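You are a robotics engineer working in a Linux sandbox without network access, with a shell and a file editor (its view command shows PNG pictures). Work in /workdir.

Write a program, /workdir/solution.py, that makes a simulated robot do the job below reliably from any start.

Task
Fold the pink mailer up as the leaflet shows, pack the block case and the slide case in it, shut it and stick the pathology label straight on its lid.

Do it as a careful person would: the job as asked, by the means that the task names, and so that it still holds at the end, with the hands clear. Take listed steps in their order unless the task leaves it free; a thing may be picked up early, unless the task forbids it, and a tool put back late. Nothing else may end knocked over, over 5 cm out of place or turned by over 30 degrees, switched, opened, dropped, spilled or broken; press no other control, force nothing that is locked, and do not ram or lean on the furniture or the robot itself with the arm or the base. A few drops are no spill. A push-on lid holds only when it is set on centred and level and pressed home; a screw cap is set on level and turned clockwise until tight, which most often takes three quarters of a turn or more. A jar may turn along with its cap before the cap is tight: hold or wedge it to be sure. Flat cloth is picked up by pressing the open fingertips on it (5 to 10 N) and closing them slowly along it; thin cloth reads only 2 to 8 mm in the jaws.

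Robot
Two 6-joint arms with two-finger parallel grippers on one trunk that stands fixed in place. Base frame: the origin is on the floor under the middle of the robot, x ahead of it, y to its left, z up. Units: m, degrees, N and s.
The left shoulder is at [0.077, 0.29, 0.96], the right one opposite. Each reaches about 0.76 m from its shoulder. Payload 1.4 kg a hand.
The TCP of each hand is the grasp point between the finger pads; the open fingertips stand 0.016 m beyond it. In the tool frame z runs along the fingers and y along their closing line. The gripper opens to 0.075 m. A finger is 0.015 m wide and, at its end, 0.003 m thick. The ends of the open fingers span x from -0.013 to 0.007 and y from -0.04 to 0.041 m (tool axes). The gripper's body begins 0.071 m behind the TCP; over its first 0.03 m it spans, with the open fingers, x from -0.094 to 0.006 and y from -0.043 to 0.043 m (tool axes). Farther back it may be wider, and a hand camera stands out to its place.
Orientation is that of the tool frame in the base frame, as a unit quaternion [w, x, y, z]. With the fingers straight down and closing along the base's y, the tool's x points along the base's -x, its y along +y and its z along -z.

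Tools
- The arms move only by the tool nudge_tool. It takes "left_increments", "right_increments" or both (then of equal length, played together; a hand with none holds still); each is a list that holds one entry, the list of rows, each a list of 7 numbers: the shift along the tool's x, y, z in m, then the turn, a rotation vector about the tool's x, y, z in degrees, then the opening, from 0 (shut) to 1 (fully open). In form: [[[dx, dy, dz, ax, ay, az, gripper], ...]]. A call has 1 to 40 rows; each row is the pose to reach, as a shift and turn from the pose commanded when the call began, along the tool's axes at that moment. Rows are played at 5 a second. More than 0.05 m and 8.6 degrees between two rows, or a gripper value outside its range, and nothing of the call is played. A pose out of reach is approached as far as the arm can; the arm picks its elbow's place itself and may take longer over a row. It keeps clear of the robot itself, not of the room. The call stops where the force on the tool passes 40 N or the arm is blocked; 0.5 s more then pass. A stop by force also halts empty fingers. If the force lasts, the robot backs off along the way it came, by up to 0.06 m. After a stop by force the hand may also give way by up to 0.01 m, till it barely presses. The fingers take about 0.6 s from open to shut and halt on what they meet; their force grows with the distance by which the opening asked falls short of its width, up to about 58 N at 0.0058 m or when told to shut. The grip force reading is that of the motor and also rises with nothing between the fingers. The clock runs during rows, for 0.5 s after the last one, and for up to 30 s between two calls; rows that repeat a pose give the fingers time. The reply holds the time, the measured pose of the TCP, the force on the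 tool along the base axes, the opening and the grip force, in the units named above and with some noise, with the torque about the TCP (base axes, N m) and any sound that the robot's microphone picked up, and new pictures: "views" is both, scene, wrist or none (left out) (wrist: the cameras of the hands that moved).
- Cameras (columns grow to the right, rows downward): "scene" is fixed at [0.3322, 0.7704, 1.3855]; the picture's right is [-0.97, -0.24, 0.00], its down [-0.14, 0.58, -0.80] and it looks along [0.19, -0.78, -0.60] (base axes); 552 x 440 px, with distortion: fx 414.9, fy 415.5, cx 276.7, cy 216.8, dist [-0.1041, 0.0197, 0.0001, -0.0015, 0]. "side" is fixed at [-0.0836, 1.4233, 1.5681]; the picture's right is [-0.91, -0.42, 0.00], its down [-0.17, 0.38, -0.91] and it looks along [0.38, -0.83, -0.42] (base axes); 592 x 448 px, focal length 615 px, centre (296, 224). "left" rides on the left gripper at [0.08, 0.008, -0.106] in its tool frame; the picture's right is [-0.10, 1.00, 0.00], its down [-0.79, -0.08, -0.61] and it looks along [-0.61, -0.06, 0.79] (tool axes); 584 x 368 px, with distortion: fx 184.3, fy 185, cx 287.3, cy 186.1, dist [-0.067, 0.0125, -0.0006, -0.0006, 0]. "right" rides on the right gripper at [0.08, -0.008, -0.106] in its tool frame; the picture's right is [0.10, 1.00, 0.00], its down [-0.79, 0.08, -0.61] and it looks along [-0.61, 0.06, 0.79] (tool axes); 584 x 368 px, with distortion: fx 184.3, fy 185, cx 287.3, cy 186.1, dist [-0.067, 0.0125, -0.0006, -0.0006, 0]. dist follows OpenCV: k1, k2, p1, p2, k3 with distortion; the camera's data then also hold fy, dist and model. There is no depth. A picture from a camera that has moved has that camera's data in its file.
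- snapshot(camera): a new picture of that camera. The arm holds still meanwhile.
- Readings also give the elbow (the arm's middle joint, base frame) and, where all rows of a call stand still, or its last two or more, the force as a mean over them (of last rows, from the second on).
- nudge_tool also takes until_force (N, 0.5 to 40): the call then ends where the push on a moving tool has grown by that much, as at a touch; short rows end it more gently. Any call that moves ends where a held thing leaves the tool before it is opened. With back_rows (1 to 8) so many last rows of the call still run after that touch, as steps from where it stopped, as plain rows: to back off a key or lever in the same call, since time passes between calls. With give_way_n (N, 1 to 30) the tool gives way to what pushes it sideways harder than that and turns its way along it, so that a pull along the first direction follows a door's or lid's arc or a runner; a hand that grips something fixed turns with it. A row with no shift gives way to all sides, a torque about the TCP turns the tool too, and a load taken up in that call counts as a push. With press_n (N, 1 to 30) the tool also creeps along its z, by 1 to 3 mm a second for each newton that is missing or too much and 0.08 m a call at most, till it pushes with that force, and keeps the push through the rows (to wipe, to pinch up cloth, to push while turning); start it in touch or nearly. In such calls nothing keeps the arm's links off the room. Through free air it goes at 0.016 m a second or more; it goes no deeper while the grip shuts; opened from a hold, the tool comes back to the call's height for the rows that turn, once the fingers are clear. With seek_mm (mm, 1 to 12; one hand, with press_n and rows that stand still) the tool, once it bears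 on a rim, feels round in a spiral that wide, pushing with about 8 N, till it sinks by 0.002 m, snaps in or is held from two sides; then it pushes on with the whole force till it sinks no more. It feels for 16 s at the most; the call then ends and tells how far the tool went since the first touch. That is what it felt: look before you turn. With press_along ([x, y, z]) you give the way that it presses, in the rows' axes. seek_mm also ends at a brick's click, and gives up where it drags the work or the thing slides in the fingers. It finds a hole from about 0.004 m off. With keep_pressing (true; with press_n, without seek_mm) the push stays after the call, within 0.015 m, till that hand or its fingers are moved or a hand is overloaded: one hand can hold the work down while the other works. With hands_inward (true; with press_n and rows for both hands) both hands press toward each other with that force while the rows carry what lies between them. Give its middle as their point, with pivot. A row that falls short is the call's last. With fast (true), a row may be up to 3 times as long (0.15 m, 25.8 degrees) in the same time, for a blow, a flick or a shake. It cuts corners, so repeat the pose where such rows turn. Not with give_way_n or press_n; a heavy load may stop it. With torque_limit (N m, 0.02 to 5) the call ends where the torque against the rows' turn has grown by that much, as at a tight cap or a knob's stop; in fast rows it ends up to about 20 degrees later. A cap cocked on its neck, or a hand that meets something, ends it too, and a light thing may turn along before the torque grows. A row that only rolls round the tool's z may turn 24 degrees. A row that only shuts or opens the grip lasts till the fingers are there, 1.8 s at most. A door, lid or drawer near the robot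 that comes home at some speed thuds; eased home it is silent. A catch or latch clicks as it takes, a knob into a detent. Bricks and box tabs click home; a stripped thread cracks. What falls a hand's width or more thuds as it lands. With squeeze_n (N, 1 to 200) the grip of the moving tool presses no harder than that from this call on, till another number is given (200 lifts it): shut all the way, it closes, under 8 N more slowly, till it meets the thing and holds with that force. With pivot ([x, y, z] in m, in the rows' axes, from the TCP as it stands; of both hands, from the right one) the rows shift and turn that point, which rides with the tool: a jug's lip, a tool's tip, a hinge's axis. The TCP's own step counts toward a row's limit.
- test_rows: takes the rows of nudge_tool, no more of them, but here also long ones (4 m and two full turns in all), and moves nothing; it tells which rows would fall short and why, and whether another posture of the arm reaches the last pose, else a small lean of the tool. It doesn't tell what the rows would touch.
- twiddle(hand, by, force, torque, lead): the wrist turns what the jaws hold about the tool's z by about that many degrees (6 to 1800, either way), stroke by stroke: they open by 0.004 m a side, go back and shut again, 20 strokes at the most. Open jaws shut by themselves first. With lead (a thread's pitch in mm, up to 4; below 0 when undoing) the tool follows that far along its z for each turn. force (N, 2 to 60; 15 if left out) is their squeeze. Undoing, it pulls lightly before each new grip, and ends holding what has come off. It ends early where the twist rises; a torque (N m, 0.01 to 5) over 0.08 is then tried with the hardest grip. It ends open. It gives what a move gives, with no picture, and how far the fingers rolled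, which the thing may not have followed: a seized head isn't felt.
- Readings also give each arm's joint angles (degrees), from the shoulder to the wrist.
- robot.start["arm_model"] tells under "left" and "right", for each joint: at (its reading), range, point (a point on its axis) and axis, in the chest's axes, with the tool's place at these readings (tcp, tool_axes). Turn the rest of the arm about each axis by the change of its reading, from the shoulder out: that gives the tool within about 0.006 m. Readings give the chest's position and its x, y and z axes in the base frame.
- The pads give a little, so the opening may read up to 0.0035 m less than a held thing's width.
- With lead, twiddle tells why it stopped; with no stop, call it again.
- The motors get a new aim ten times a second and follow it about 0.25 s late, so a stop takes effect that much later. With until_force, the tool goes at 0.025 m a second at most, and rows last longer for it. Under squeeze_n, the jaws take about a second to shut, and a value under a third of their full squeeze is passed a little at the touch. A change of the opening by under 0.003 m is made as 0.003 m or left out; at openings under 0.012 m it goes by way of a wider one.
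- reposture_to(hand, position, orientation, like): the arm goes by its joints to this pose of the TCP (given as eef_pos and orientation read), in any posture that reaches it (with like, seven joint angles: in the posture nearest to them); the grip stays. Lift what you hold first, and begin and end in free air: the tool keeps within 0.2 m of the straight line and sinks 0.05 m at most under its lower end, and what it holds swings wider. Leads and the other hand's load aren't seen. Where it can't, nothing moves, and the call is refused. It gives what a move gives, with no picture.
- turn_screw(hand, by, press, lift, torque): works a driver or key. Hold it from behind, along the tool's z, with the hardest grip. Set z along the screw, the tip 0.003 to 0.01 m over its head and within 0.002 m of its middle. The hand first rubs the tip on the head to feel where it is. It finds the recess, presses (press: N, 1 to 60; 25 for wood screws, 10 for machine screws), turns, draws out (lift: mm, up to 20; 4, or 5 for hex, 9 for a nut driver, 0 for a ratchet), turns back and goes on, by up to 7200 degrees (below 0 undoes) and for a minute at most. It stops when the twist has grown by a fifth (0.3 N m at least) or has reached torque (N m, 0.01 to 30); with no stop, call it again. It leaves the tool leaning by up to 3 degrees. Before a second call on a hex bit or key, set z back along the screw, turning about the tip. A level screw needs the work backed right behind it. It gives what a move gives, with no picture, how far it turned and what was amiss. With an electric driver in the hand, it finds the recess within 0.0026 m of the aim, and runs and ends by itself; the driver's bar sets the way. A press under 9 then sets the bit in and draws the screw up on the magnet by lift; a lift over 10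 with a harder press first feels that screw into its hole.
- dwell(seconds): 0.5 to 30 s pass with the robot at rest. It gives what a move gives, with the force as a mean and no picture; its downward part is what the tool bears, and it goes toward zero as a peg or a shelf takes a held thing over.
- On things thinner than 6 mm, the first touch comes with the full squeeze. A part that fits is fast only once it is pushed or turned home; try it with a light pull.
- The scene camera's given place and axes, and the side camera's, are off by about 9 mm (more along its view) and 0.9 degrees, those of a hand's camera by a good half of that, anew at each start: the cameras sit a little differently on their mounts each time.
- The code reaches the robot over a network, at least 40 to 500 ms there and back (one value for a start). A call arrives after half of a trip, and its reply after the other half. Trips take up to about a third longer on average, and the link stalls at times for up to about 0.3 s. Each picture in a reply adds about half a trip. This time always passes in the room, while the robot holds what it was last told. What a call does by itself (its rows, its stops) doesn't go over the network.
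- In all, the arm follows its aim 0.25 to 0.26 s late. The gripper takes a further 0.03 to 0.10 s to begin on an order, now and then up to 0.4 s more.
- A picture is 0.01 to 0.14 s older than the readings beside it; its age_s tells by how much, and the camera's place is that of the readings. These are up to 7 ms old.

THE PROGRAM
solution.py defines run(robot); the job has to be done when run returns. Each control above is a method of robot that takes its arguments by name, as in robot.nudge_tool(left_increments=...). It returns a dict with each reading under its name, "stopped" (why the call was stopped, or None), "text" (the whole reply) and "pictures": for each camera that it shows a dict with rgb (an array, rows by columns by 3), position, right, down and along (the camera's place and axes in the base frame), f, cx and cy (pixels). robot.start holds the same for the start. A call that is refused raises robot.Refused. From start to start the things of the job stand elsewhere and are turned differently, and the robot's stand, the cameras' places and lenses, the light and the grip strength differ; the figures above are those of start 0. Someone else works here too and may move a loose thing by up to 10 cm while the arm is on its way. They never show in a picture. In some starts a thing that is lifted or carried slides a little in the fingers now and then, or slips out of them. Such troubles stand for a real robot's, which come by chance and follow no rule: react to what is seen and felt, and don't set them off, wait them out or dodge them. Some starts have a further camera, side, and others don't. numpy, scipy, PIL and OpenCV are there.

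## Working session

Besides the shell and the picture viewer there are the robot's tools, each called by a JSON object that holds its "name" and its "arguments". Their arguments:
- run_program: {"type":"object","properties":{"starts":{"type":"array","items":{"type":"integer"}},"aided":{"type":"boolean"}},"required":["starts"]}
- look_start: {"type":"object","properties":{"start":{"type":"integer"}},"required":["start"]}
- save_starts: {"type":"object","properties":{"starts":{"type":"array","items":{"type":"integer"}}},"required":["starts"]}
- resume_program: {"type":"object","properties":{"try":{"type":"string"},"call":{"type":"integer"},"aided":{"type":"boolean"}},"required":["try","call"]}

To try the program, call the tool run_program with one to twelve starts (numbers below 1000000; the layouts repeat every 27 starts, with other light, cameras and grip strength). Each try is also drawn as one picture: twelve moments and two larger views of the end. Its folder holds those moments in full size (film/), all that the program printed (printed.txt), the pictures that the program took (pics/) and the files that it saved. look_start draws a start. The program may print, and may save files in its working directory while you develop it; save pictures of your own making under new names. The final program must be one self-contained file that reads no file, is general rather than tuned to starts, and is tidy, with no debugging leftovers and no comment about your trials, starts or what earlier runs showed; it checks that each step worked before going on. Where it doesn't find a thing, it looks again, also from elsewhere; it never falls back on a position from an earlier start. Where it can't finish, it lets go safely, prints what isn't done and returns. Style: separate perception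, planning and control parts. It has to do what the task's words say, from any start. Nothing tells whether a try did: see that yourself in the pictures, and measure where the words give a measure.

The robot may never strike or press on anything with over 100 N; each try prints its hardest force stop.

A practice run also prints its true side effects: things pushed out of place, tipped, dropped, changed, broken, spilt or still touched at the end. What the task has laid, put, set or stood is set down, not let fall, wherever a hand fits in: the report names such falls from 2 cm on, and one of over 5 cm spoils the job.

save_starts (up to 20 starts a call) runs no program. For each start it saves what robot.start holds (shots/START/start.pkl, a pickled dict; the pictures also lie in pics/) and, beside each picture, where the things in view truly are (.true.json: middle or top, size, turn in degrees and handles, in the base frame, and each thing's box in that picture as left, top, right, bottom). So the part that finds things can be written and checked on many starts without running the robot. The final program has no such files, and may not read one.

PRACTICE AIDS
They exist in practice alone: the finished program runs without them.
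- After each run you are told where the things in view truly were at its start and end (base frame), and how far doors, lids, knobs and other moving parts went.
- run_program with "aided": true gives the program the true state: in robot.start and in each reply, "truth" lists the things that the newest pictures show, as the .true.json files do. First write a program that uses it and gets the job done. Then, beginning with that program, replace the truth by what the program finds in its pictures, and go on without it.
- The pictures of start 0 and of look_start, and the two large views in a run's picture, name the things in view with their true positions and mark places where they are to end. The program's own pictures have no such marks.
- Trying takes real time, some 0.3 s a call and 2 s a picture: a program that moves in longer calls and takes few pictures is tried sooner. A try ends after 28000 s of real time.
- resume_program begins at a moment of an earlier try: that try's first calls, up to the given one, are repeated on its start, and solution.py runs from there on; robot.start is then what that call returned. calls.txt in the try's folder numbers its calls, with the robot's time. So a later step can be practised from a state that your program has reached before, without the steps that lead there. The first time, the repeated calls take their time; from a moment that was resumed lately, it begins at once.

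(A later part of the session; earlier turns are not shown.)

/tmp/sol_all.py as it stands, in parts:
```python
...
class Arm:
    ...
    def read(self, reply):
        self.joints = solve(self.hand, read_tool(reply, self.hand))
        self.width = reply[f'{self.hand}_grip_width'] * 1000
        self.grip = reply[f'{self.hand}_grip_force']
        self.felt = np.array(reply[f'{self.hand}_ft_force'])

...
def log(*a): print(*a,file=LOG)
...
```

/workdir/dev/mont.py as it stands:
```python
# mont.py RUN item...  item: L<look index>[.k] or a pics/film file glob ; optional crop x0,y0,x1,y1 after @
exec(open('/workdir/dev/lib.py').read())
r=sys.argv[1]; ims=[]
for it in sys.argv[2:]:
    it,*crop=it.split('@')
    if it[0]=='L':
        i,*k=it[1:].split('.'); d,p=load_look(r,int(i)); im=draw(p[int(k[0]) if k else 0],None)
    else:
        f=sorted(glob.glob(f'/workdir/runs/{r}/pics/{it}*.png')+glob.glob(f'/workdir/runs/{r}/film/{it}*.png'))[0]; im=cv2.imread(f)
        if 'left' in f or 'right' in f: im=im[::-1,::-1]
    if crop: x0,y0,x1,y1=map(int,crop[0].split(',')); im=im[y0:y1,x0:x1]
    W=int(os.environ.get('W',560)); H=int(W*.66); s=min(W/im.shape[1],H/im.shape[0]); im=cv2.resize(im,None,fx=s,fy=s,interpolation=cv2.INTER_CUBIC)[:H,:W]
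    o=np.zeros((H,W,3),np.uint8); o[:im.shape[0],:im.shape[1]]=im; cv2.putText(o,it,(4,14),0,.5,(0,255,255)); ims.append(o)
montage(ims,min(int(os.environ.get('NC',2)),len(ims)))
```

View /workdir/v/a.png

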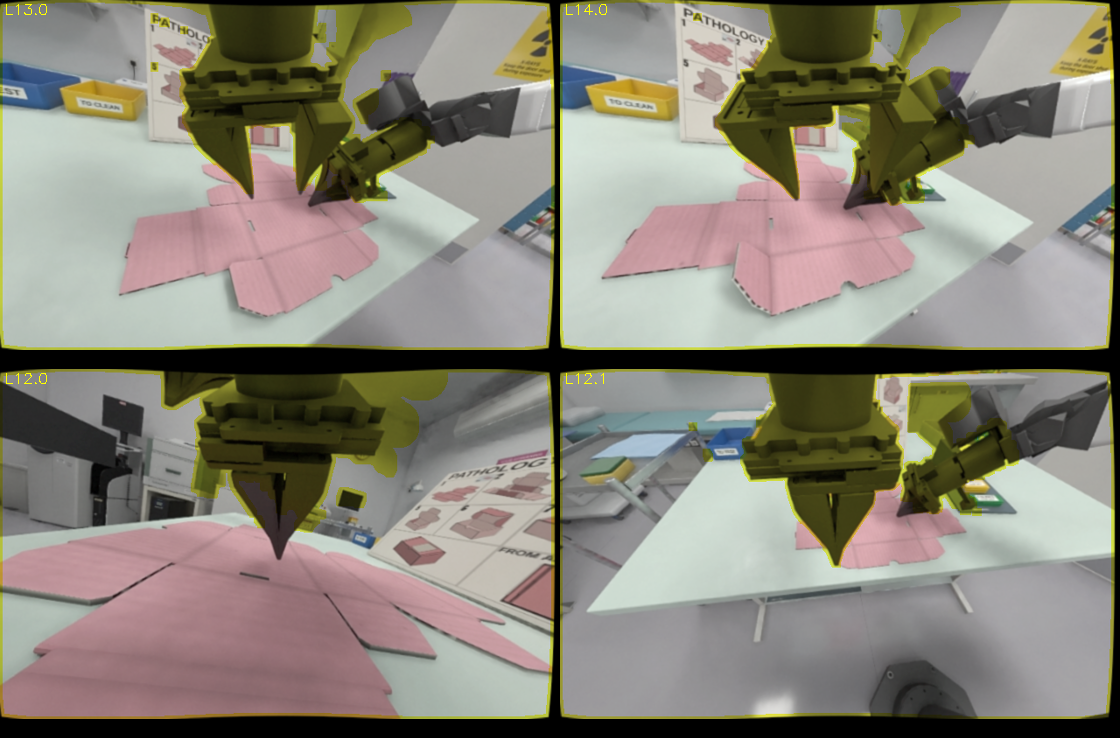

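```bash
cd /workdir; cat > dev/front.py <<'E'
import glob,re,sys
for r in sorted(glob.glob('runs/07[6-9]_*')+glob.glob('runs/08*_*')):
    try: L=open(r+'/log.txt').read().split('\n')
    except: continue
    ear=[l for l in L if 'catch<start_ear L' in l][:2]
    idx=[i for i,l in enumerate(L) if l.startswith('== bending the front wall')]
    for n,i in enumerate(idx[:2]):
        sec=[]
        for l in L[i+1:]:
            if l.startswith('=='): break
            sec.append(l)
        c=[l for l in sec if 'catch<start_front' in l or 'follow<catch' in l]
        tr=[l for l in sec if 'true M' in l]
        se=[l for l in sec if 'SEE#' in l]
        hd=[l for l in sec if 'hold_down<hold_floor R' in l]
        if not c or not tr: continue
        g=lambda l:re.search(r'L\[[^\]]*\] e\[([^\]]*)\]',l).group(1).split()
        m=re.search(r'moved\[[^\]]*\](\S+)',se[-1]) 
        print(r[5:].ljust(13),n,'ear ex',g(ear[0])[0] if ear else '', 'hold',re.search(r'R\[(\S+)',hd[-1]).group(1) if hd else '','| y',' '.join(g(l)[1] for l in c[:6]),'| x',' '.join(g(l)[0] for l in c[:3]),'|',' '.join(re.findall(r' ((?:F|LFE)=\S+)',tr[-1].split('| err')[0])),m.group(1) if m else '')
E
python3 dev/front.py; grep -n "front ear" src/a_geom.py | head; grep -n "EAR\b\|EAR =" src/a_geom.py
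```

```text
076_start10   0 ear ex 4.7 hold 29 | y 3.5 -0.1 | x 2.2 2.2 | F=23 LFE=17 0.3
076_start11   0 ear ex 4.7 hold 31 | y -10.0 -9.2 5.7 5.7 | x -2.8 -2.3 4.4 | F=25 LFE=24 -0.5
076_start12   0 ear ex 4.2 hold 31 | y -9.3 3.4 3.5 | x -3.8 1.7 3.0 | F=25 LFE=19 -0.1
076_start5    0 ear ex 4.2 hold 28 | y 3.7 2.0 | x 4.2 3.8 | F=26 LFE=20 0.1
076_start6    0 ear ex 4.5 hold 29 | y 1.9 0.5 | x 0.7 1.1 | F=23 LFE=19 0.3
076_start7    0 ear ex 3.4 hold 34 | y -9.1 -8.5 12.0 12.0 11.7 11.5 | x -1.7 -1.9 -0.7 | F=23 LFE=24 -2.6
077_start13   0 ear ex 4.2 hold 29 | y 3.2 1.2 | x 0.0 0.9 | F=24 LFE=17 0.1
077_start14   0 ear ex 4.1 hold 32 | y -8.1 2.8 0.9 | x -2.7 2.5 3.3 | F=24 LFE=22 -0.3
077_start15   0 ear ex 3.9 hold 31 | y 2.7 0.3 | x 2.9 2.3 | F=22 LFE=18 -0.9
077_start16   0 ear ex 4.7 hold 26 | y 2.4 5.9 | x 2.8 5.8 | F=22 LFE=30 -2.2
077_start18   0 ear ex -0.4 hold 32 | y -8.8 -7.8 7.9 7.8 7.6 8.6 | x -1.2 -1.1 2.0 | F=20 LFE=24 -2.7
077_start19   0 ear ex -2.5 hold 35 | y -9.7 5.4 5.1 0.4 | x -4.4 1.9 1.7 | F=21 LFE=23 -0.3
077_start21   0 ear ex 3.5 hold 33 | y 1.9 1.4 | x 2.0 4.2 | F=23 LFE=24 -0.1
077_start22   0 ear ex 4.6 hold 32 | y 2.2 2.7 | x 3.7 4.8 | F=24 LFE=21 -0.1
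077_start24   0 ear ex -2.3 hold 51 | y 3.7 7.9 | x 2.6 3.7 | F=20 LFE=26 -2.5
077_start26   0 ear ex 3.7 hold 59 | y 3.2 10.8 | x 2.7 -0.9 | F=21 LFE=26 -4.4
077_start3    0 ear ex -2.3 hold 31 | y 4.0 12.0 | x 4.3 4.1 | F=25 LFE=22 -2.4
077_start9    0 ear ex 3.4 hold 58 | y -2.6 5.8 6.2 6.1 13.7 | x 1.2 1.6 1.1 | F=20 LFE=31 -5.3
080_start0    0 ear ex 4.5 hold 34 | y 3.6 3.3 5.9 6.5 7.8 10.2 | x 2.8 3.8 3.1 | F=23 LFE=24 -1.0
080_start1    0 ear ex 4.9 hold 28 | y 1.4 6.9 6.7 7.0 6.7 3.4 | x 1.8 0.9 1.0 | F=19 LFE=35 -2.5
080_start10   0 ear ex 4.3 hold 30 | y 4.0 5.5 5.8 4.9 5.2 3.4 | x 2.4 2.8 3.4 | F=23 LFE=31 0.4
080_start16   0 ear ex 4.6 hold 27 | y 1.5 4.4 10.6 10.2 9.3 3.0 | x 2.9 2.0 2.1 | F=19 LFE=31 -2.6
080_start19   0 ear ex -2.0 hold 35 | y -8.1 5.2 4.7 6.4 6.4 6.1 | x -3.7 1.0 1.7 | F=21 LFE=22 -0.3
080_start2    0 ear ex 3.0 hold 33 | y -11.7 -11.2 17.0 16.9 16.5 20.6 | x 1.0 1.3 0.9 | F=18 LFE=20 -4.5
080_start26   0 ear ex 4.5 hold 58 | y 3.0 10.5 15.3 15.4 13.0 6.9 | x 2.9 -1.4 -3.6 | F=18 LFE=24 -4.2
080_start3    0 ear ex -2.1 hold 30 | y -11.0 5.6 10.5 10.8 12.1 15.3 | x -0.8 3.9 2.6 | F=22 LFE=23 -2.4
080_start4    0 ear ex 4.5 hold 32 | y 2.3 3.6 4.1 4.0 6.9 9.7 | x 4.8 5.1 5.3 | F=27 LFE=24 -0.5
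080_start5    0 ear ex 4.2 hold 27 | y 3.8 5.4 5.3 5.4 5.4 4.6 | x 3.4 4.0 4.1 | F=27 LFE=21 0.1
080_start6    0 ear ex 4.7 hold 30 | y 2.2 4.1 3.8 3.4 2.9 3.5 | x 1.5 1.8 1.8 | F=25 LFE=17 0.3
080_start7    0 ear ex 3.5 hold 33 | y -11.2 -10.6 -10.0 -10.3 13.6 17.0 | x 0.3 -0.5 -0.6 | F=16 LFE=36 -4.0
080_start7    1 ear ex 3.5 hold 34 | y -8.4 13.8 14.5 14.1 23.4 28.3 | x 0.8 3.3 4.9 | F=30 LFE=27 -2.8
081_start17   0 ear ex 3.0 hold 27 | y 2.3 3.8 4.2 3.9 4.3 5.8 | x 2.3 3.1 3.4 | F=27 LFE=34 0.2
081_start23   0 ear ex 5.6 hold 32 | y 2.1 4.0 4.1 4.5 5.5 2.4 | x 3.7 3.5 4.0 | F=23 LFE=22 0.1
081_start25   0 ear ex -2.6 hold 30 | y -10.8 -10.3 6.8 6.4 8.8 9.0 | x 0.0 0.3 3.9 | F=22 LFE=24 -1.5
081_start28   0 ear ex 4.5 hold 28 | y 2.2 4.2 4.4 4.0 2.4 5.8 | x 1.2 0.5 1.0 | F=23 LFE=29 -1.3
081_start29   0 ear ex 3.1 hold 33 | y -12.7 -11.7 14.9 14.8 14.1 18.0 | x 2.6 2.8 2.4 | F=23 LFE=20 -3.4
081_start30   1 ear ex 0.9 hold 54 | y -11.3 6.3 9.8 11.1 11.9 15.2 | x -1.4 3.1 1.4 | F=24 LFE=19 -2.0
081_start34   1 ear ex -0.2 hold 59 | y -9.6 -8.6 13.1 13.4 13.3 19.0 | x -1.3 -0.9 -0.0 | F=23 LFE=19 -4.9
081_start37   0 ear ex 5.0 hold 29 | y 3.0 5.0 4.9 4.4 5.3 5.8 | x 2.0 2.4 2.9 | F=26 LFE=31 0.1
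081_start46   0 ear ex -3.0 hold 34 | y -8.9 4.6 4.4 6.4 6.6 6.7 | x -3.7 1.3 1.9 | F=20 LFE=29 -0.4
081_start47   0 ear ex 4.7 hold 31 | y 2.0 3.7 3.7 3.5 4.2 6.0 | x 2.0 2.2 2.7 | F=25 LFE=26 -0.0
081_start53   0 ear ex 1.4 hold 58 | y 1.1 9.1 12.8 12.4 10.6 6.5 | x 2.1 -1.9 -3.0 | F=18 LFE=24 -4.1
081_start8    0 ear ex 4.0 hold 34 | y -8.6 3.6 4.9 5.4 7.2 7.1 | x -1.6 2.7 1.5 | F=22 LFE=24 -1.0
083_start55   0 ear ex -2.3 hold 27 | y -3.4 1.6 1.3 3.1 3.1 2.8 | x -0.4 1.7 1.8 | F=23 LFE=25 -1.0
083_start56   0 ear ex 3.0 hold 32 | y -12.3 -11.8 -11.2 15.9 19.3 20.0 | x 1.1 1.6 1.8 | F=18 LFE=30 -3.5
083_start57   0 ear ex 3.8 hold 31 | y -10.8 5.2 10.2 10.9 13.0 15.0 | x -0.6 3.8 3.0 | F=19 LFE=33 -2.5
083_start58   0 ear ex 4.8 hold 32 | y 2.3 4.3 4.7 5.2 7.5 11.6 | x 4.8 5.4 6.1 | F=27 LFE=31 -0.1
083_start59   0 ear ex 4.4 hold 28 | y 2.9 4.3 4.6 5.0 4.9 3.2 | x 2.8 3.5 3.8 | F=26 LFE=21 0.1
083_start60   0 ear ex 5.1 hold 27 | y 1.9 3.8 3.4 2.9 2.9 3.6 | x 1.0 1.1 1.7 | F=25 LFE=21 0.4
083_start61   0 ear ex 2.8 hold 39 | y -11.4 -11.0 10.4 10.4 10.2 14.5 | x 0.2 0.6 2.5 | F=22 LFE=17 -4.1
083_start62   0 ear ex 3.4 hold 34 | y -10.1 -9.3 5.4 5.6 5.4 6.6 | x -0.6 -1.0 2.5 | F=22 LFE=23 -0.5
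083_start64   0 ear ex 4.7 hold 31 | y 2.4 4.1 4.2 3.6 2.5 1.3 | x 1.7 1.9 2.1 | F=23 LFE=24 -0.0
083_start73   0 ear ex -2.4 hold 34 | y -7.7 5.7 5.4 5.1 7.1 7.2 | x -3.8 1.5 1.9 | F=20 LFE=22 -0.0
083_start79   0 ear ex 3.8 hold 32 | y -12.1 -11.4 -10.7 13.9 14.5 14.9 | x -0.6 0.1 0.0 | F=21 LFE=29 -2.0
083_start80   0 ear ex -2.0 hold 60 | y 2.3 9.6 14.0 15.0 13.8 6.2 | x 2.2 -0.8 -2.6 | F=18 LFE=23 -4.3
084_start107  0 ear ex 3.8 hold 58 | y 3.2 10.8 14.1 15.3 12.5 5.6 | x 3.1 -0.4 -1.7 | F=17 LFE=22 -4.0
084_start81   0 ear ex -3.5 hold 34 | y -9.6 | x -1.6 | LFE=17 -1.0
084_start81   1 ear ex -3.5 hold 34 | y 4.9 6.8 7.4 8.1 9.4 6.6 | x 4.2 3.6 3.7 | F=26 LFE=18 -0.4
084_start84   0 ear ex -2.2 hold 28 | y -11.7 6.1 7.8 9.8 11.0 13.8 | x -1.5 2.5 2.3 | F=19 LFE=33 -2.2
084_start88   0 ear ex 3.1 hold 33 | y -10.5 -9.8 13.7 15.3 15.2 18.3 | x -1.0 -1.4 -0.1 | F=19 LFE=21 -4.2
084_start90   0 ear ex 3.6 hold 60 | y 4.2 13.0 17.0 18.8 17.4 15.2 | x 1.7 -2.5 -4.4 | F=6 LFE=49 -6.1
084_start90   1 ear ex 3.6 hold 58 | y 7.9 17.2 23.6 24.6 17.4 10.8 | x 3.9 -0.6 -2.2 | F=5 LFE=51 -5.8
084_start92   0 ear ex -3.2 hold 29 | y -10.5 4.2 5.6 6.0 6.3 8.0 | x -2.2 4.0 4.0 | F=22 LFE=30 -0.5
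084_start93   0 ear ex 4.2 hold 31 | y 2.6 4.4 4.7 4.9 6.9 4.8 | x 1.8 1.5 2.1 | F=25 LFE=29 -0.1
084_start94   0 ear ex 4.1 hold 29 | y 2.3 4.7 4.9 4.3 2.8 3.1 | x 1.1 0.6 0.8 | F=24 LFE=18 0.1
084_start95   0 ear ex 4.2 hold 32 | y -6.6 2.1 3.4 3.3 3.2 2.7 | x -3.3 1.5 1.8 | F=24 LFE=23 -0.4
084_start96   0 ear ex 4.3 hold 29 | y 2.4 3.7 3.7 3.4 2.9 2.2 | x 2.2 2.3 2.2 | F=23 LFE=20 -0.6
084_start97   0 ear ex 3.2 hold 26 | y 3.6 5.7 6.1 5.5 4.9 2.6 | x 3.4 1.7 1.8 | F=23 LFE=17 -0.8
084_start99   0 ear ex 4.5 hold 31 | y -7.1 3.9 11.4 12.8 13.2 12.6 | x -1.2 2.3 0.0 | F=18 LFE=26 -2.7
```

```bash
cd /workdir; cat src/d_see.py
```

```text
# ----------------------------------------------------------------------------------------------
# Perception
# ----------------------------------------------------------------------------------------------

CANVAS = np.array([640, 400])
CONTRAST = np.array([[1 / 3, 1.5, 0], [1 / 3, -1.5, -1], [1 / 3, 0, 1]], np.float32)
TABLE_COLOUR = np.array([172, 186, 176])
OFFSET_SPREAD = np.array([0.6, 0.6, 0.8, 2.5, 2.5, 2.5])
MOUNT_SPREAD = np.array([4, 4, 4, 0.35, 0.35, 0.35])
JOINT_SLACK = np.array([0.08, 0.1, 0.1, 0.15, 0.15, 0.15])
CLEARLY = 0.45
CELL = 2.0
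GRID = np.dstack(np.meshgrid(np.arange(150, 880, CELL), np.arange(-520, 660, CELL), indexing='ij'))

# A flat piece of a thing: its pose, its shape and which of its edge points can be told in a picture.
Face = namedtuple('Face', 'frame sheet shown')
# Points of a thing's edges (by face, and in that face's frame) and where a picture shows them.
Edges = namedtuple('Edges', 'faces points pixels normals weights')


def ramp(values, low, high):
    return np.clip((values - low) / (high - low), 0, 1)


def tints(rgb):
    """Brightness, and how much redder and bluer than green."""
    red, green, blue = np.moveaxis(rgb, -1, 0)
    return rgb.mean(-1), (red - green) / (red + green + 10), (blue - green) / (blue + green + 10)


def pink(rgb):
    _, red, blue = tints(rgb)
    return ramp(red, 0.05, 0.1) * ramp(blue, -0.2, -0.1)


def yellow(rgb):
    _, red, blue = tints(rgb)
    return ramp(red, -0.04, 0.02) * ramp(blue, -0.15, -0.35)


def green(rgb):
    _, red, blue = tints(rgb)
    return ramp(np.maximum(red, blue), -0.05, -0.085)


def white(rgb):
    brightness, red, blue = tints(rgb)
    return ramp(brightness, 90, 130) * ramp(red, 0.1, 0.06) * ramp(red, -0.025, -0.01) * ramp(blue, -0.2, -0.1)


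def table_top(rgb):
    brightness, red, blue = tints(rgb)
    return (brightness > 80) & (-0.08 < red) & (red + blue < -0.032) & (-0.08 < blue) & (blue < 0) & (red < -0.012)


COLOURS = {'block case': yellow, 'slide case': green, 'label': white}


class Sheet:
    """A polygon with points along its edges and all over it."""

    def __init__(self, outline, thickness=0.0):
        self.thickness, self.low = thickness, outline.min(0)
        self.mask = np.zeros(np.ceil(2 * np.ptp(outline, axis=0)[::-1]).astype(int), np.uint8)
        cv2.fillPoly(self.mask, [np.round(2 * (outline - self.low)).astype(np.int32)], 1)
        points, normals = [], []
        for start, end in zip(outline, np.roll(outline, -1, 0)):
            count = int(np.linalg.norm(end - start) / 4)
            points += list(np.linspace(start, end, count + 1)[1:-1])
            normals += [unit((end - start)[::-1] * (1, -1))] * max(count - 1, 0)
        self.points, self.normals = np.array(points), np.array(normals)
        self.normals[outline_distance(outline, self.points + 0.2 * self.normals) < 0] *= -1
        spots = self.low + np.ptp(outline, axis=0) * np.random.default_rng(0).random((self.mask.size // 400, 2))
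        self.spots = spots[self.covers(spots)]

    def covers(self, spots):
        cells = np.floor(2 * (spots - self.low))
        within = (cells >= 0).all(1) & (cells < self.mask.shape[::-1]).all(1)
        within[within] = self.mask[tuple(cells[within].astype(int).T[::-1])]
        return within


def rectangle(length, width):
    return Sheet(np.array([(-1, -1), (1, -1), (1, 1), (-1, 1)]) * (length, width) / 2)


SHEETS = {name: Sheet(panel.outline, CARD) for name, panel in PANELS.items()}
CREASE_POINTS = {name: {crease: SHEETS[PANELS[crease].parent if crease == name else crease].covers(
    sheet.points + sheet.normals) for crease in CREASES if name in (crease, PANELS[crease].parent)}
    for name, sheet in SHEETS.items()}


def mailer_faces(mailer, skip=()):
    """A crease shows only where it is folded, and less exactly than a cut edge."""
    faces = []
    for name, frame in mailer.frames().items():
        shown = np.full(len(SHEETS[name].points), float(name not in skip))
        for crease, points in CREASE_POINTS[name].items():
            shown[points] *= 0.4 * (abs(mailer.angles[crease]) > 35)
        faces.append(Face(frame, SHEETS[name], shown))
    return faces


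def block_faces(length, width, height):
    parts = [(pose(position=height * Z), rectangle(length, width), 1)]
    if height:
        parts += [(np.eye(4), rectangle(length, width), 0)]
        for sign in (-1, 1):
            parts += [(pose(turn(X, 90), (0, sign * width / 2, height / 2)), rectangle(length, height), 1),
                      (pose(turn(Y, 90), (sign * length / 2, 0, height / 2)), rectangle(height, width), 1)]
    return [Face(frame, sheet, np.full(len(sheet.points), shown)) for frame, sheet, shown in parts]


THING_FACES = {name: block_faces(*size) for name, size in SIZES.items()}


def thing_faces(name, place):
    return [face._replace(frame=place @ face.frame) for face in THING_FACES[name]]


def first_hits(faces, eye, rays):
    """After how many of its lengths each ray meets a face."""
    nearest = np.full(len(rays), np.inf)
    for frame, sheet, _ in faces:
        start, directions = (eye - frame[:3, 3]) @ frame[:3, :3], rays @ frame[:3, :3]
        along = (sheet.thickness / 2 - start[2]) / (directions[:, 2] + 1e-12)
        met = (along > 0) & (along < nearest) & sheet.covers(start[:2] + along[:, None] * directions[:, :2])
        nearest[met] = along[met]
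    return nearest


def camera_pose(data):
    return pose(Rotation.from_matrix(np.column_stack([data['right'], data['down'], data['along']])).as_matrix(),
                np.multiply(data['position'], 1000))


class Camera:
    """A hand's camera: its lens, its colour cast and its place on the hand."""

    def __init__(self, arm, reply):
        data = reply['pictures'][arm.hand]
        self.arm, self.focal = arm, data['f']
        self.given = inverse(read_tool(reply, arm.hand)) @ camera_pose(data)
        self.error = np.zeros(6)
        lens = np.array([[data['f'], 0, data['cx'] - 0.5], [0, data.get('fy', data['f']), data['cy'] - 0.5], [0, 0, 1]])
        plain = np.array([[self.focal, 0, CANVAS[0] / 2], [0, self.focal, CANVAS[1] / 2], [0, 0, 1]])
        self.maps = cv2.initUndistortRectifyMap(lens, np.array(data.get('dist', np.zeros(5)), float), None, plain,
                                                tuple(map(int, CANVAS)), cv2.CV_32FC1)
        self.outside = self.straighten(np.ones(data['rgb'].shape[:2])) < 0.99
        self.gains = None

    def balanced(self, rgb, eye):
        """A picture freed of the cast that the table shows in the camera's first picture."""
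        if self.gains is None:
            pixels = self.project(eye, np.array(list(product(range(300, 700, 8), range(-350, 400, 8), [TABLE]))))
            colours = rgb[tuple(pixels[((pixels >= 0) & (pixels < CANVAS)).all(1)].astype(int).T[::-1])]
            colours = colours[colours.mean(1) > 0.75 * np.percentile(colours.mean(1), 90)]
            red = tints(colours)[1]
            self.gains = np.float32(TABLE_COLOUR / np.median(colours[red < np.percentile(red, 10) + 0.05], 0))
        return rgb * self.gains

    def straighten(self, image):
        return cv2.remap(np.asarray(image, np.float32), *self.maps, cv2.INTER_LINEAR)

    def project(self, eye, points):
        """Pixels of points, for a pose of the camera. Points behind it land far outside the picture."""
        local = (points - eye[:3, 3]) @ eye[:3, :3]
        return np.where(local[..., 2:] > 10, self.focal * local[..., :2] / np.maximum(local[..., 2:], 10) + CANVAS / 2, -999)


class Picture:
    """A picture without distortion or colour cast, and the arm's posture in which it was taken."""

    def __init__(self, camera, data, arms):
        arm = camera.arm
        self.camera, self.hand = camera, arm.hand
        self.joints = solve(arm.hand, camera_pose(data) @ inverse(camera.given))
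        self.jitter = np.zeros(6)
        self.rgb = camera.balanced(cv2.GaussianBlur(camera.straighten(data['rgb']), (0, 0), 0.6), self.eye())
        self.soft = cv2.GaussianBlur(self.rgb, (0, 0), 1.2)
        points = np.vstack([apply(each.tool, hand_cloud(each.width)) for each in arms.values()])
        depths = (points - self.eye()[:3, 3]) @ self.eye()[:3, 2]
        hands = np.zeros(CANVAS[::-1], np.uint8)
        for pixel, depth in zip(camera.project(self.eye(), points).astype(int), depths):
            if depth > 30:
                cv2.circle(hands, tuple(map(int, pixel)), int(camera.focal * (8 if camera.error.any() else 16) / depth), 1, -1)
        brightness, red, blue = tints(self.soft)
        hands &= (brightness < 110) & (abs(red) < 0.085) & (abs(blue) < 0.06)
        hands = cv2.morphologyEx(hands, cv2.MORPH_OPEN, np.ones((3, 3)))
        self.blocked = cv2.dilate(hands | camera.outside, np.ones((7, 7)), borderValue=1).astype(np.float32)

    def eye(self, jitter=None, offsets=None, error=None):
        """The camera's true pose, as far as it is known."""
        camera = self.camera
        joints = self.joints + (self.jitter if jitter is None else jitter)
        joints = joints + (camera.arm.offsets if offsets is None else offsets)
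        return forward(self.hand, joints) @ camera.given @ from_twist(camera.error if error is None else error)

    def sample(self, image, pixels, border=0):
        flat = np.reshape(pixels, (len(pixels), -1, 2)).astype(np.float32)
        values = cv2.remap(image, flat, None, cv2.INTER_LINEAR, borderValue=border)
        return values.reshape(*pixels.shape[:-1], *image.shape[2:])

    def plan_view(self, colour, z):
        """Which cells of the grid have a colour, if all that is seen lay at one height."""
        pixels = self.camera.project(self.eye(), np.dstack([GRID, np.full(GRID.shape[:2], z)]))
        return np.uint8(self.sample(np.float32(colour(self.soft) * (1 - self.blocked)), pixels) > 0.5)

    def expected_edges(self, faces):
        """The edge points of a thing that nothing hides, and which of them lie on its outline."""
        eye, parts = self.eye(), []
        for index, (frame, sheet, shown) in enumerate(faces):
            local = apply(inverse(frame), eye[:3, 3])
            points = np.c_[sheet.points, np.full(len(shown), sheet.thickness * (local[2] > 0))]
            facing = ramp(abs(unit(local - points)[:, 2]), 0.08, 0.25)
            outward = np.c_[sheet.normals, np.zeros(len(shown))] @ frame[:3, :3].T
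            parts.append((np.full(len(shown), index), points, apply(frame, points), outward,
                          np.cross(frame[:3, 2], outward), shown * facing))
        indices, points, places, outward, along, weights = map(np.concatenate, zip(*parts))
        pixels = self.camera.project(eye, places)
        along = self.camera.project(eye, places + along) - pixels
        normals = unit(along[:, ::-1] * (1, -1))
        normals *= np.sign(((self.camera.project(eye, places + outward) - pixels) * normals).sum(1))[:, None]
        weights = weights * np.minimum(np.linalg.norm(along, axis=1), 1)
        rays = places - outward - eye[:3, 3]
        seen = (weights > 0) & (self.sample(self.blocked, pixels, 1) < 0.5)
        seen[seen] = (1 - first_hits(faces, eye[:3, 3], rays[seen])) * np.linalg.norm(rays[seen], axis=1) < 2.5
        outermost = np.isinf(self.depths(faces, (pixels + 5 * normals)[seen]))
        return Edges(indices[seen], points[seen], pixels[seen], normals[seen], weights[seen]), outermost

    def depths(self, faces, pixels):
        """How far ahead of the camera a thing is at some pixels."""
        eye = self.eye()
        rays = np.c_[(pixels - CANVAS / 2) / self.camera.focal, np.ones(len(pixels))]
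        return first_hits(faces, eye[:3, 3], rays @ eye[:3, :3].T)

    def find_edges(self, faces, colour, radius):
        """Move each expected edge point to the best step nearby that has the thing's colour on its inner side.

        Returns the edges and how well each is borne out."""
        edges, outermost = self.expected_edges(faces)
        if not len(edges.faces):
            return edges, edges.weights
        offsets = np.arange(-radius - 2.5, radius + 2.6, 0.5)
        lines = edges.pixels[:, None] + offsets[:, None] * edges.normals[:, None]
        along = edges.normals[:, None, ::-1] * (1.5, -1.5)
        profiles = sum(self.sample(self.rgb, lines + side * along) for side in (-1, 0, 1)) / 3
        steps = np.linalg.norm((profiles[:, 6:-2] - profiles[:, 2:-6]) @ CONTRAST, axis=2)
        before, step, after = steps[:, :-2], steps[:, 1:-1], steps[:, 2:]
        coloured, offsets = colour(profiles), offsets[5:-5]
        support = (ramp(step / (profiles[:, 1:-9].mean(2) + 20), 0.025, 0.12) * (step >= before) * (step > after)
                   * coloured[:, 1:-9] * (1 - 0.9 * outermost[:, None] * coloured[:, 10:])
                   * (1 - self.sample(self.blocked, lines, 1)[:, 5:-5]))
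        merit = support * np.exp(-0.7 * (offsets / radius) ** 2) * step ** 0.15
        best = np.arange(len(merit)), merit.argmax(1)
        shift = offsets[best[1]] + np.clip(((after - before) / (8 * step - 4 * (before + after) + 1e-6))[best], -0.3, 0.3)
        return edges._replace(pixels=edges.pixels + shift[:, None] * edges.normals), support[best]

    def misses(self, edges, faces, eye):
        """By how many pixels a thing's edges miss those found."""
        frames = np.array([face.frame for face in faces])[edges.faces]
        places = np.einsum('nij,nj->ni', frames[:, :3, :3], edges.points) + frames[:, :3, 3]
        return ((self.camera.project(eye, places) - edges.pixels) * edges.normals).sum(1)

    def agreement(self, faces, colour):
        """A score of how well a thing's edges and outline fit the picture."""
        edges, support = self.find_edges(faces, colour, 1.5)
        pixels = 5 * np.argwhere(self.blocked[::5, ::5] < 0.5)[:, ::-1]
        columns, rows = pixels[np.isfinite(self.depths(faces, pixels))].T
        return edges.weights @ (support - 0.45) + 0.5 * (colour(self.soft[rows, columns]) - 0.5).sum()


def descend(misses, weights, values, spread, scale, steps=2):
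    """Robust least squares, with each value held toward zero by its spread."""
    for _ in range(steps):
        errors = misses(values)
        slopes = np.array([misses(values + 0.01 * row) - errors for row in np.eye(len(values))]).T / 0.01
        change = np.zeros(len(values))
        for _ in range(4):
            trust = weights / (1 + ((errors + slopes @ change) / scale) ** 2)
            information = slopes.T @ (slopes * trust[:, None]) + np.diag(spread ** -2.0)
            change = -np.linalg.solve(information, slopes.T @ (trust * errors) + values / spread ** 2)
        values = values + change
    return values


Fit = namedtuple('Fit', 'values support edges')
Sighting = namedtuple('Sighting', 'place support')


def fit(pictures, make, spread, colour, radii, slack=0.0):
    """Fit a thing's edges to pictures. make gives its faces for some values near zero."""
    count = len(spread)
    spread = np.r_[spread, np.tile(JOINT_SLACK + slack, len(pictures))]
    values = np.r_[np.zeros(count), np.ravel([picture.jitter for picture in pictures])]

    def misses(values):
        faces, jitters = make(values[:count]), values[count:].reshape(-1, 6)
        return np.concatenate([picture.misses(each, faces, picture.eye(jitter))
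                               for picture, each, jitter in zip(pictures, edges, jitters)])

    for radius in radii:
        faces = make(values[:count])
        edges, supports = zip(*(picture.find_edges(faces, colour, radius) for picture in pictures))
        expected = sum(each.weights.sum() for each in edges)
        edges = [each._replace(weights=each.weights * support) for each, support in zip(edges, supports)]
        weights = np.concatenate([each.weights for each in edges])
        values = descend(misses, weights, values, spread, 0.3 + radius / 5, 1)
        for picture, jitter in zip(pictures, values[count:].reshape(-1, 6)):
            picture.jitter = jitter
    return Fit(values[:count], weights @ (abs(misses(values)) < 1.2) / (expected + 10), edges)


def moved(place, values):
    """A pose shifted by the first three values, then turned about the vertical by the fourth."""
    return pose(turn(Z, values[3]) @ place[:3, :3], place[:3, 3] + values[:3])


def find_mailer(pictures, mailer, reach, swing):
    """Search roughly for the mailer, within a distance and a turn of where it was."""
    points = np.vstack([apply(frame, np.pad(sheet.spots, ((0, 0), (0, 1))))
                        for frame, sheet, _ in mailer_faces(Mailer(pose(), mailer.angles))])
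    points = points[np.linspace(0, len(points) - 1, 400).astype(int)]
    images = [(2 * cv2.GaussianBlur(pink(picture.soft), (0, 0), 1.5) - 1) * (1 - picture.blocked) for picture in pictures]
    place = mailer.place
    for step, turn_step in ((reach / 14, swing / 15 + 2), (reach / 60, swing / 60 + 0.5)):
        shifts = np.arange(-reach, reach + step / 2, step)
        places = np.float32(place[:3, 3] + list(product(shifts, shifts, [0])))
        yaws = yaw_of(place) + np.arange(-swing, swing + turn_step / 2, turn_step)
        scores = np.array([sum(picture.sample(image, picture.camera.project(
            np.float32(picture.eye()), places[:, None] + np.float32(points @ turn(Z, yaw).T))).sum(1)
            for picture, image in zip(pictures, images)) for yaw in yaws])
        row, column = np.unravel_index(scores.argmax(), scores.shape)
        place, reach, swing = pose(turn(Z, yaws[row]), places[column]), 2 * step, turn_step
    return Mailer(place, mailer.angles)


def fit_mailer(pictures, mailer, spreads, radii, skip=(), slack=0.0):
    """Fit the mailer's place, and the creases for which a spread is given."""
    def changed(values):
        angles = {name: mailer.angles[name] + value for name, value in zip(spreads, values[4:])}
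        return Mailer(moved(mailer.place, values * (np.arange(len(values)) != 2)), {**mailer.angles, **angles})

    result = fit(pictures, lambda values: mailer_faces(changed(values), skip),
                 [15, 15, 1, 5, *spreads.values()], pink, radii, slack)
    return changed(result.values), result


def track_mailer(pictures, mailer, unsure):
    """The mailer as the pictures show it, or None. The unsure creases may be folded anyhow."""
    def score(guess):
        return (sum(picture.agreement(mailer_faces(guess), pink) for picture in pictures)
                - sum(abs(guess.angles[name] - mailer.angles[name]) for name in unsure) / 20)

    loose = set(unsure)
    for name in CREASES:
        if PANELS[name].parent in loose:
            loose.add(name)
    locked = {f'{side} {part}' for side in SIDES if mailer.angles[f'{side} inner'] > 80
              for part in ('outer', 'top', 'inner', 'front ear', 'back ear')} - loose
    spreads = {name: 6 if name in loose else 3 if abs(angle) > 8 else 1 for name, angle in mailer.angles.items() if name not in locked}
    for searched in (False, True):
        seen = find_mailer(pictures, mailer, 130, 45) if searched else mailer
        seen, _ = fit_mailer(pictures, seen, {}, (14, 10, 7, 5, 3, 2), loose)
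        for name in unsure:
            guesses = (seen.folded({name: angle}) for angle in np.arange(-68, 96 if name == 'lid' else 132, 4.0))
            seen = max((guess for guess in guesses if guess.angles[name] > -14 or guess.may_bend_back(name)), key=score)
        seen = max(seen, seen.folded(dict.fromkeys(unsure, 90)), key=score) if len(unsure) > 1 else seen
        seen, result = fit_mailer(pictures, seen, spreads, (5, 4, 3, 2, 2))
        if result.support > 0.45:
            return seen
        for picture in pictures:
            picture.jitter = np.zeros(6)
    return None


def fit_thing(pictures, name, place, tilt=0.1):
    """A case's or the label's pose near a rough one, and how well the pictures bear it out."""
    def changed(values):
        return moved(place, values) @ from_twist(np.r_[0, 0, 0, values[4:], 0])

    def colour(rgb):
        return np.maximum(COLOURS[name](rgb), white(rgb))

    result = fit(pictures, lambda values: thing_faces(name, changed(values)), (12, 12, 3, 8, tilt, tilt), colour, (9, 7, 5, 3, 2, 2))
    for picture in pictures:
        picture.jitter = np.zeros(6)
    return Sighting(changed(result.values), result.support)


def patches(mask):
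    """The outlines of a plan view's parts: of the broad ones, of those with wide gaps, and of thin frames."""
    for closed, opened in ((5, 9), (33, 9), (9, 3)):
        solid = cv2.morphologyEx(mask, cv2.MORPH_CLOSE, np.ones((closed, closed)))
        solid = cv2.morphologyEx(solid, cv2.MORPH_OPEN, cv2.getStructuringElement(cv2.MORPH_ELLIPSE, (opened, opened)))
        for contour in cv2.findContours(solid, cv2.RETR_EXTERNAL, cv2.CHAIN_APPROX_SIMPLE)[0]:
            yield GRID[0, 0] + CELL * contour[:, 0, ::-1]


def enclosure(outline, z):
    """The pose, length and width of the tightest rectangle round an outline."""
    def turned(yaw):
        return outline @ turn(Z, yaw)[:2, :2]

    yaw = min(range(-90, 90), key=lambda yaw: np.ptp(turned(yaw), axis=0) @ (1, 1.02))
    middle = turn(Z, yaw)[:2, :2] @ (turned(yaw).min(0) + turned(yaw).max(0)) / 2
    return flat_pose(*middle, yaw, z), np.ptp(turned(yaw), axis=0)


def find_thing(pictures, name, z):
    """A case's or the label's pose, wherever it lies at about some height, or None.

    A case that does not lie flat may lie on its side or aslant."""
    length, width, height = SIZES[name]
    flat, tipped = (np.eye(4), width, height), (pose(turn(X, 90), (0, height / 2, width / 2)), height, width)
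    for (rest, broad, tall), tilt in [(flat, 0.1), (tipped, 0.1), (flat, 6)][:3 if name in CASES else 1]:
        guesses = []
        for picture in pictures:
            for outline in patches(picture.plan_view(COLOURS[name], z + tall / 2)):
                place, extent = enclosure(outline, z)
                guesses += [(abs(extent[::order] - (length, broad)).sum(), picture,
                             flat_pose(*place[:2, 3], wrap(yaw_of(place) + spin + 90, 180) - 90, z) @ rest)
                            for order, spin in ((1, 0), (-1, 90))]
        guesses = sorted((guess for guess in guesses if guess[0] < 24 + 1.5 * tall), key=lambda guess: guess[0])
        best = max((fit_thing([picture], name, place, tilt) for _, picture, place in guesses[:10]),
                   key=lambda sighting: sighting.support, default=Sighting(None, 0))
        if best.support > CLEARLY:
            return best.place
    return None


def lies_in(picture, name, mailer):
    """Whether a picture shows a case on the box's floor."""
    z = mailer.place[2, 3] + SIZES[name][2]
    spots = GRID[picture.plan_view(COLOURS[name], z) > 0]
    local = apply(inverse(mailer.place), np.pad(spots, ((0, 0), (0, 1))))
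    return (abs(local[:, :2]) < (78, 52)).all(1).sum() * CELL ** 2 > 250


class Table:
    """The table's near edge and the free room on its top."""

    def __init__(self, pictures):
        bare, card, other = (np.max([picture.plan_view(colour, TABLE) for picture in pictures], 0)
                             for colour in (table_top, pink, lambda rgb: ~table_top(rgb)))
        first = cv2.morphologyEx(bare & (1 - other), cv2.MORPH_OPEN, np.ones((7, 7))).argmax(0)
        columns = np.arange(len(first))
        edge = GRID[first, columns][(first > 0) & (card[first - 5, columns] == 0)][::4]
        self.slant, self.near = siegelslopes(*edge.T)
        free = cv2.morphologyEx(bare | card | (self.inside(GRID) < 12), cv2.MORPH_CLOSE, np.ones((7, 7)))
        free = cv2.morphologyEx(free, cv2.MORPH_OPEN, np.ones((25, 25)))
        free[GRID[..., 0] < 170] = 0
        self.distances = CELL * (distance_transform_edt(free) - distance_transform_edt(1 - free))

    def take_up(self, place, half_size):
        """Count a rectangle as taken."""
        beyond = abs((GRID - place[:2, 3]) @ place[:2, :2]) - half_size
        self.distances = np.minimum(self.distances, np.linalg.norm(beyond.clip(0), axis=2) + beyond.max(2).clip(None, 0))

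    def inside(self, points):
        return points[..., 0] - self.near - self.slant * points[..., 1]

    def clearance(self, points):
        cells = np.clip(((points[..., :2] - GRID[0, 0]) / CELL).astype(int), 0, np.subtract(GRID.shape[:2], 1))
        return self.distances[cells[..., 0], cells[..., 1]]


class Eyes(dict):
    """Both cameras, and what is learnt about the arms from their pictures."""

    def __init__(self, arms):
        super().__init__({hand: Camera(arms[hand], arms.robot.start) for hand in HANDS})
        self.arms = arms
        self.series, self.touches = [], []

    def take(self, *hands):
        """Pictures from some hands, or else from those that bear no load and so stand where they read."""
        hands = hands or [hand for hand in HANDS if not self.arms[hand].force.any()]
        return [Picture(self[hand], self.arms.snapshot(hand), self.arms) for hand in hands]

    def note_touch(self, hand):
        """The shut fingers now press lightly on the flat blank."""
        self.touches.append((hand, self.arms[hand].joints))

    def calibrate(self, pictures, blank):
        """Learn the joints' offsets and the cameras' seats from one more series of pictures of the
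        resting blank. Returns the blank, or None if the pictures contradict each other."""
        sightings, places = [], []
        for picture in pictures:
            seen, result = fit_mailer([picture], find_mailer([picture], blank, 56, 12), {},
                                      (24, 18, 14, 10, 7, 4, 3, 2), slack=OFFSET_SPREAD)
            picture.jitter = np.zeros(6)
            if result.support > 0.55:
                sightings.append((picture, result.edges[0]))
                places.append(seen.place)
        if {picture.hand for picture, _ in sightings} != set(HANDS):
            return None
        series = self.series + [(places[0], sightings)]
        shots = [(index, *shot) for index, (_, sightings) in enumerate(series) for shot in sightings]
        spread = np.r_[np.tile(np.r_[OFFSET_SPREAD, MOUNT_SPREAD], 2), 2, np.tile((100, 100, 30), len(series)),
                       np.tile(JOINT_SLACK, len(shots))]
        tips = hand_cloud(0.0)[hand_cloud(0.0)[:, 2] == TIP[2]]

        def unpack(values):
            arms, rise, blanks, jitters = np.split(values, (24, 25, 25 + 3 * len(series)))
            return (dict(zip(HANDS, arms.reshape(2, 2, 6))), jitters.reshape(-1, 6), [
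                flat_pose(*place[:2, 3] + shift[:2], yaw_of(place) + shift[2], TABLE + rise[0])
                for (place, _), shift in zip(series, blanks.reshape(-1, 3))])

        def misses(values):
            arms, jitters, blanks = unpack(values)
            heights = [apply(forward(hand, joints + arms[hand][0]), tips)[:, 2].min() for hand, joints in self.touches]
            return np.concatenate([0.3 * (np.array(heights) + 1 - CARD - blanks[0][2, 3])] + [
                picture.misses(edges, [Face(blanks[index], None, None)] * len(PANELS), picture.eye(jitter, *arms[picture.hand]))
                for (index, picture, edges), jitter in zip(shots, jitters)])

        values = np.zeros(len(spread))
        weights = np.concatenate([np.full(len(self.touches), 15), *(edges.weights for _, _, edges in shots)])
        for scale in (50, 3, 0.7):
            values = descend(misses, weights, values, spread, scale)
        arms, jitters, blanks = unpack(values)
        if abs(jitters / JOINT_SLACK).max() > 6:
            return None
        self.series = series
        for hand, camera in self.items():
            camera.arm.correct(arms[hand][0])
            camera.error = arms[hand][1]
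        for (_, picture, _), jitter in zip(shots, jitters):
            picture.jitter = jitter
        return Mailer(blanks[-1])
```

```bash
cd /workdir; NC=3 W=500 python3 dev/mont.py 084_start94 L59.0 L60.0 L61.0 L63.0 L65.0 L66.0; grep -n "THING#.* label" runs/084_start94/log.txt | head -3; grep -h "THING#.* label" runs/08[34]_*/log.txt | grep -v NONE | awk '{print $3}' | tr '\n' ' '; cat dev/m0.py; ls dev/
```

```text
16: THING#3 label 0.16 [636.8 -273.1 825.4]-93.3 err[-8.6 -6.7 2.4]-0.3
66: THING#13 label 0.13 [632.7 -267.8 824.9]-92.7 err[-13.7 -11.1 1.9]0.3
534: THING#59 label 0.66 NONE
0.11 0.12 0.77 0.35 0.45 0.78 0.15 0.17 0.78 0.30 0.25 0.77 0.03 0.37 0.26 0.08 0.28 0.48 0.19 0.33 0.75 0.78 0.29 0.13 0.78 0.27 0.06 0.79 0.21 0.33 0.79 0.82 0.07 0.11 0.72 0.77 0.74 0.40 0.11 0.32 0.15 0.78 0.23 0.26 0.77 0.28 0.77 0.29 0.34 0.28 0.31 0.30 0.78 0.16 0.13 0.47 0.48 0.51 0.47 0.50 0.52 0.46 0.75 0.75 0.75 0.03 0.03 0.36 0.72 0.72 0.77 0.20 0.21 0.77 
all.sh
an1.py
an2.py
an3.py
an4.py
an5.py
apart.py
apart2.py
apart3.py
apart4.py
apart5.py
apart6.py
base0.py
carve.py
cases.py
catch.sh
catches.py
e1.py
e10.py
e2.py
e3.py
e4.py
e5.py
e6.py
e7.py
e8.py
e9.py
ed.py
edges.json
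edges.py
fake.py
feas.py
feas_steps.py
film.py
flat0.py
front.py
geom.py
gripmap.py
kin0.py
l.sh
lay.py
lib.py
lid.sh
m0.py
m1.py
m2.py
m3.py
m4.py
mont.py
mot0.py
p.sh
pnp.pkl
poses.pkl
rect.py
rt.py
s.sh
sec.sh
side.sh
sph.pkl
sr.py
t1.py
t2.py
t3.py
tab.py
things.py
trk.py
trunk.pkl
trunk.py
trunk2.py
trunk3.py
trunk4.py
trunk5.py
walls.py
x1.py
x_sync.py
x_trunk.py
```

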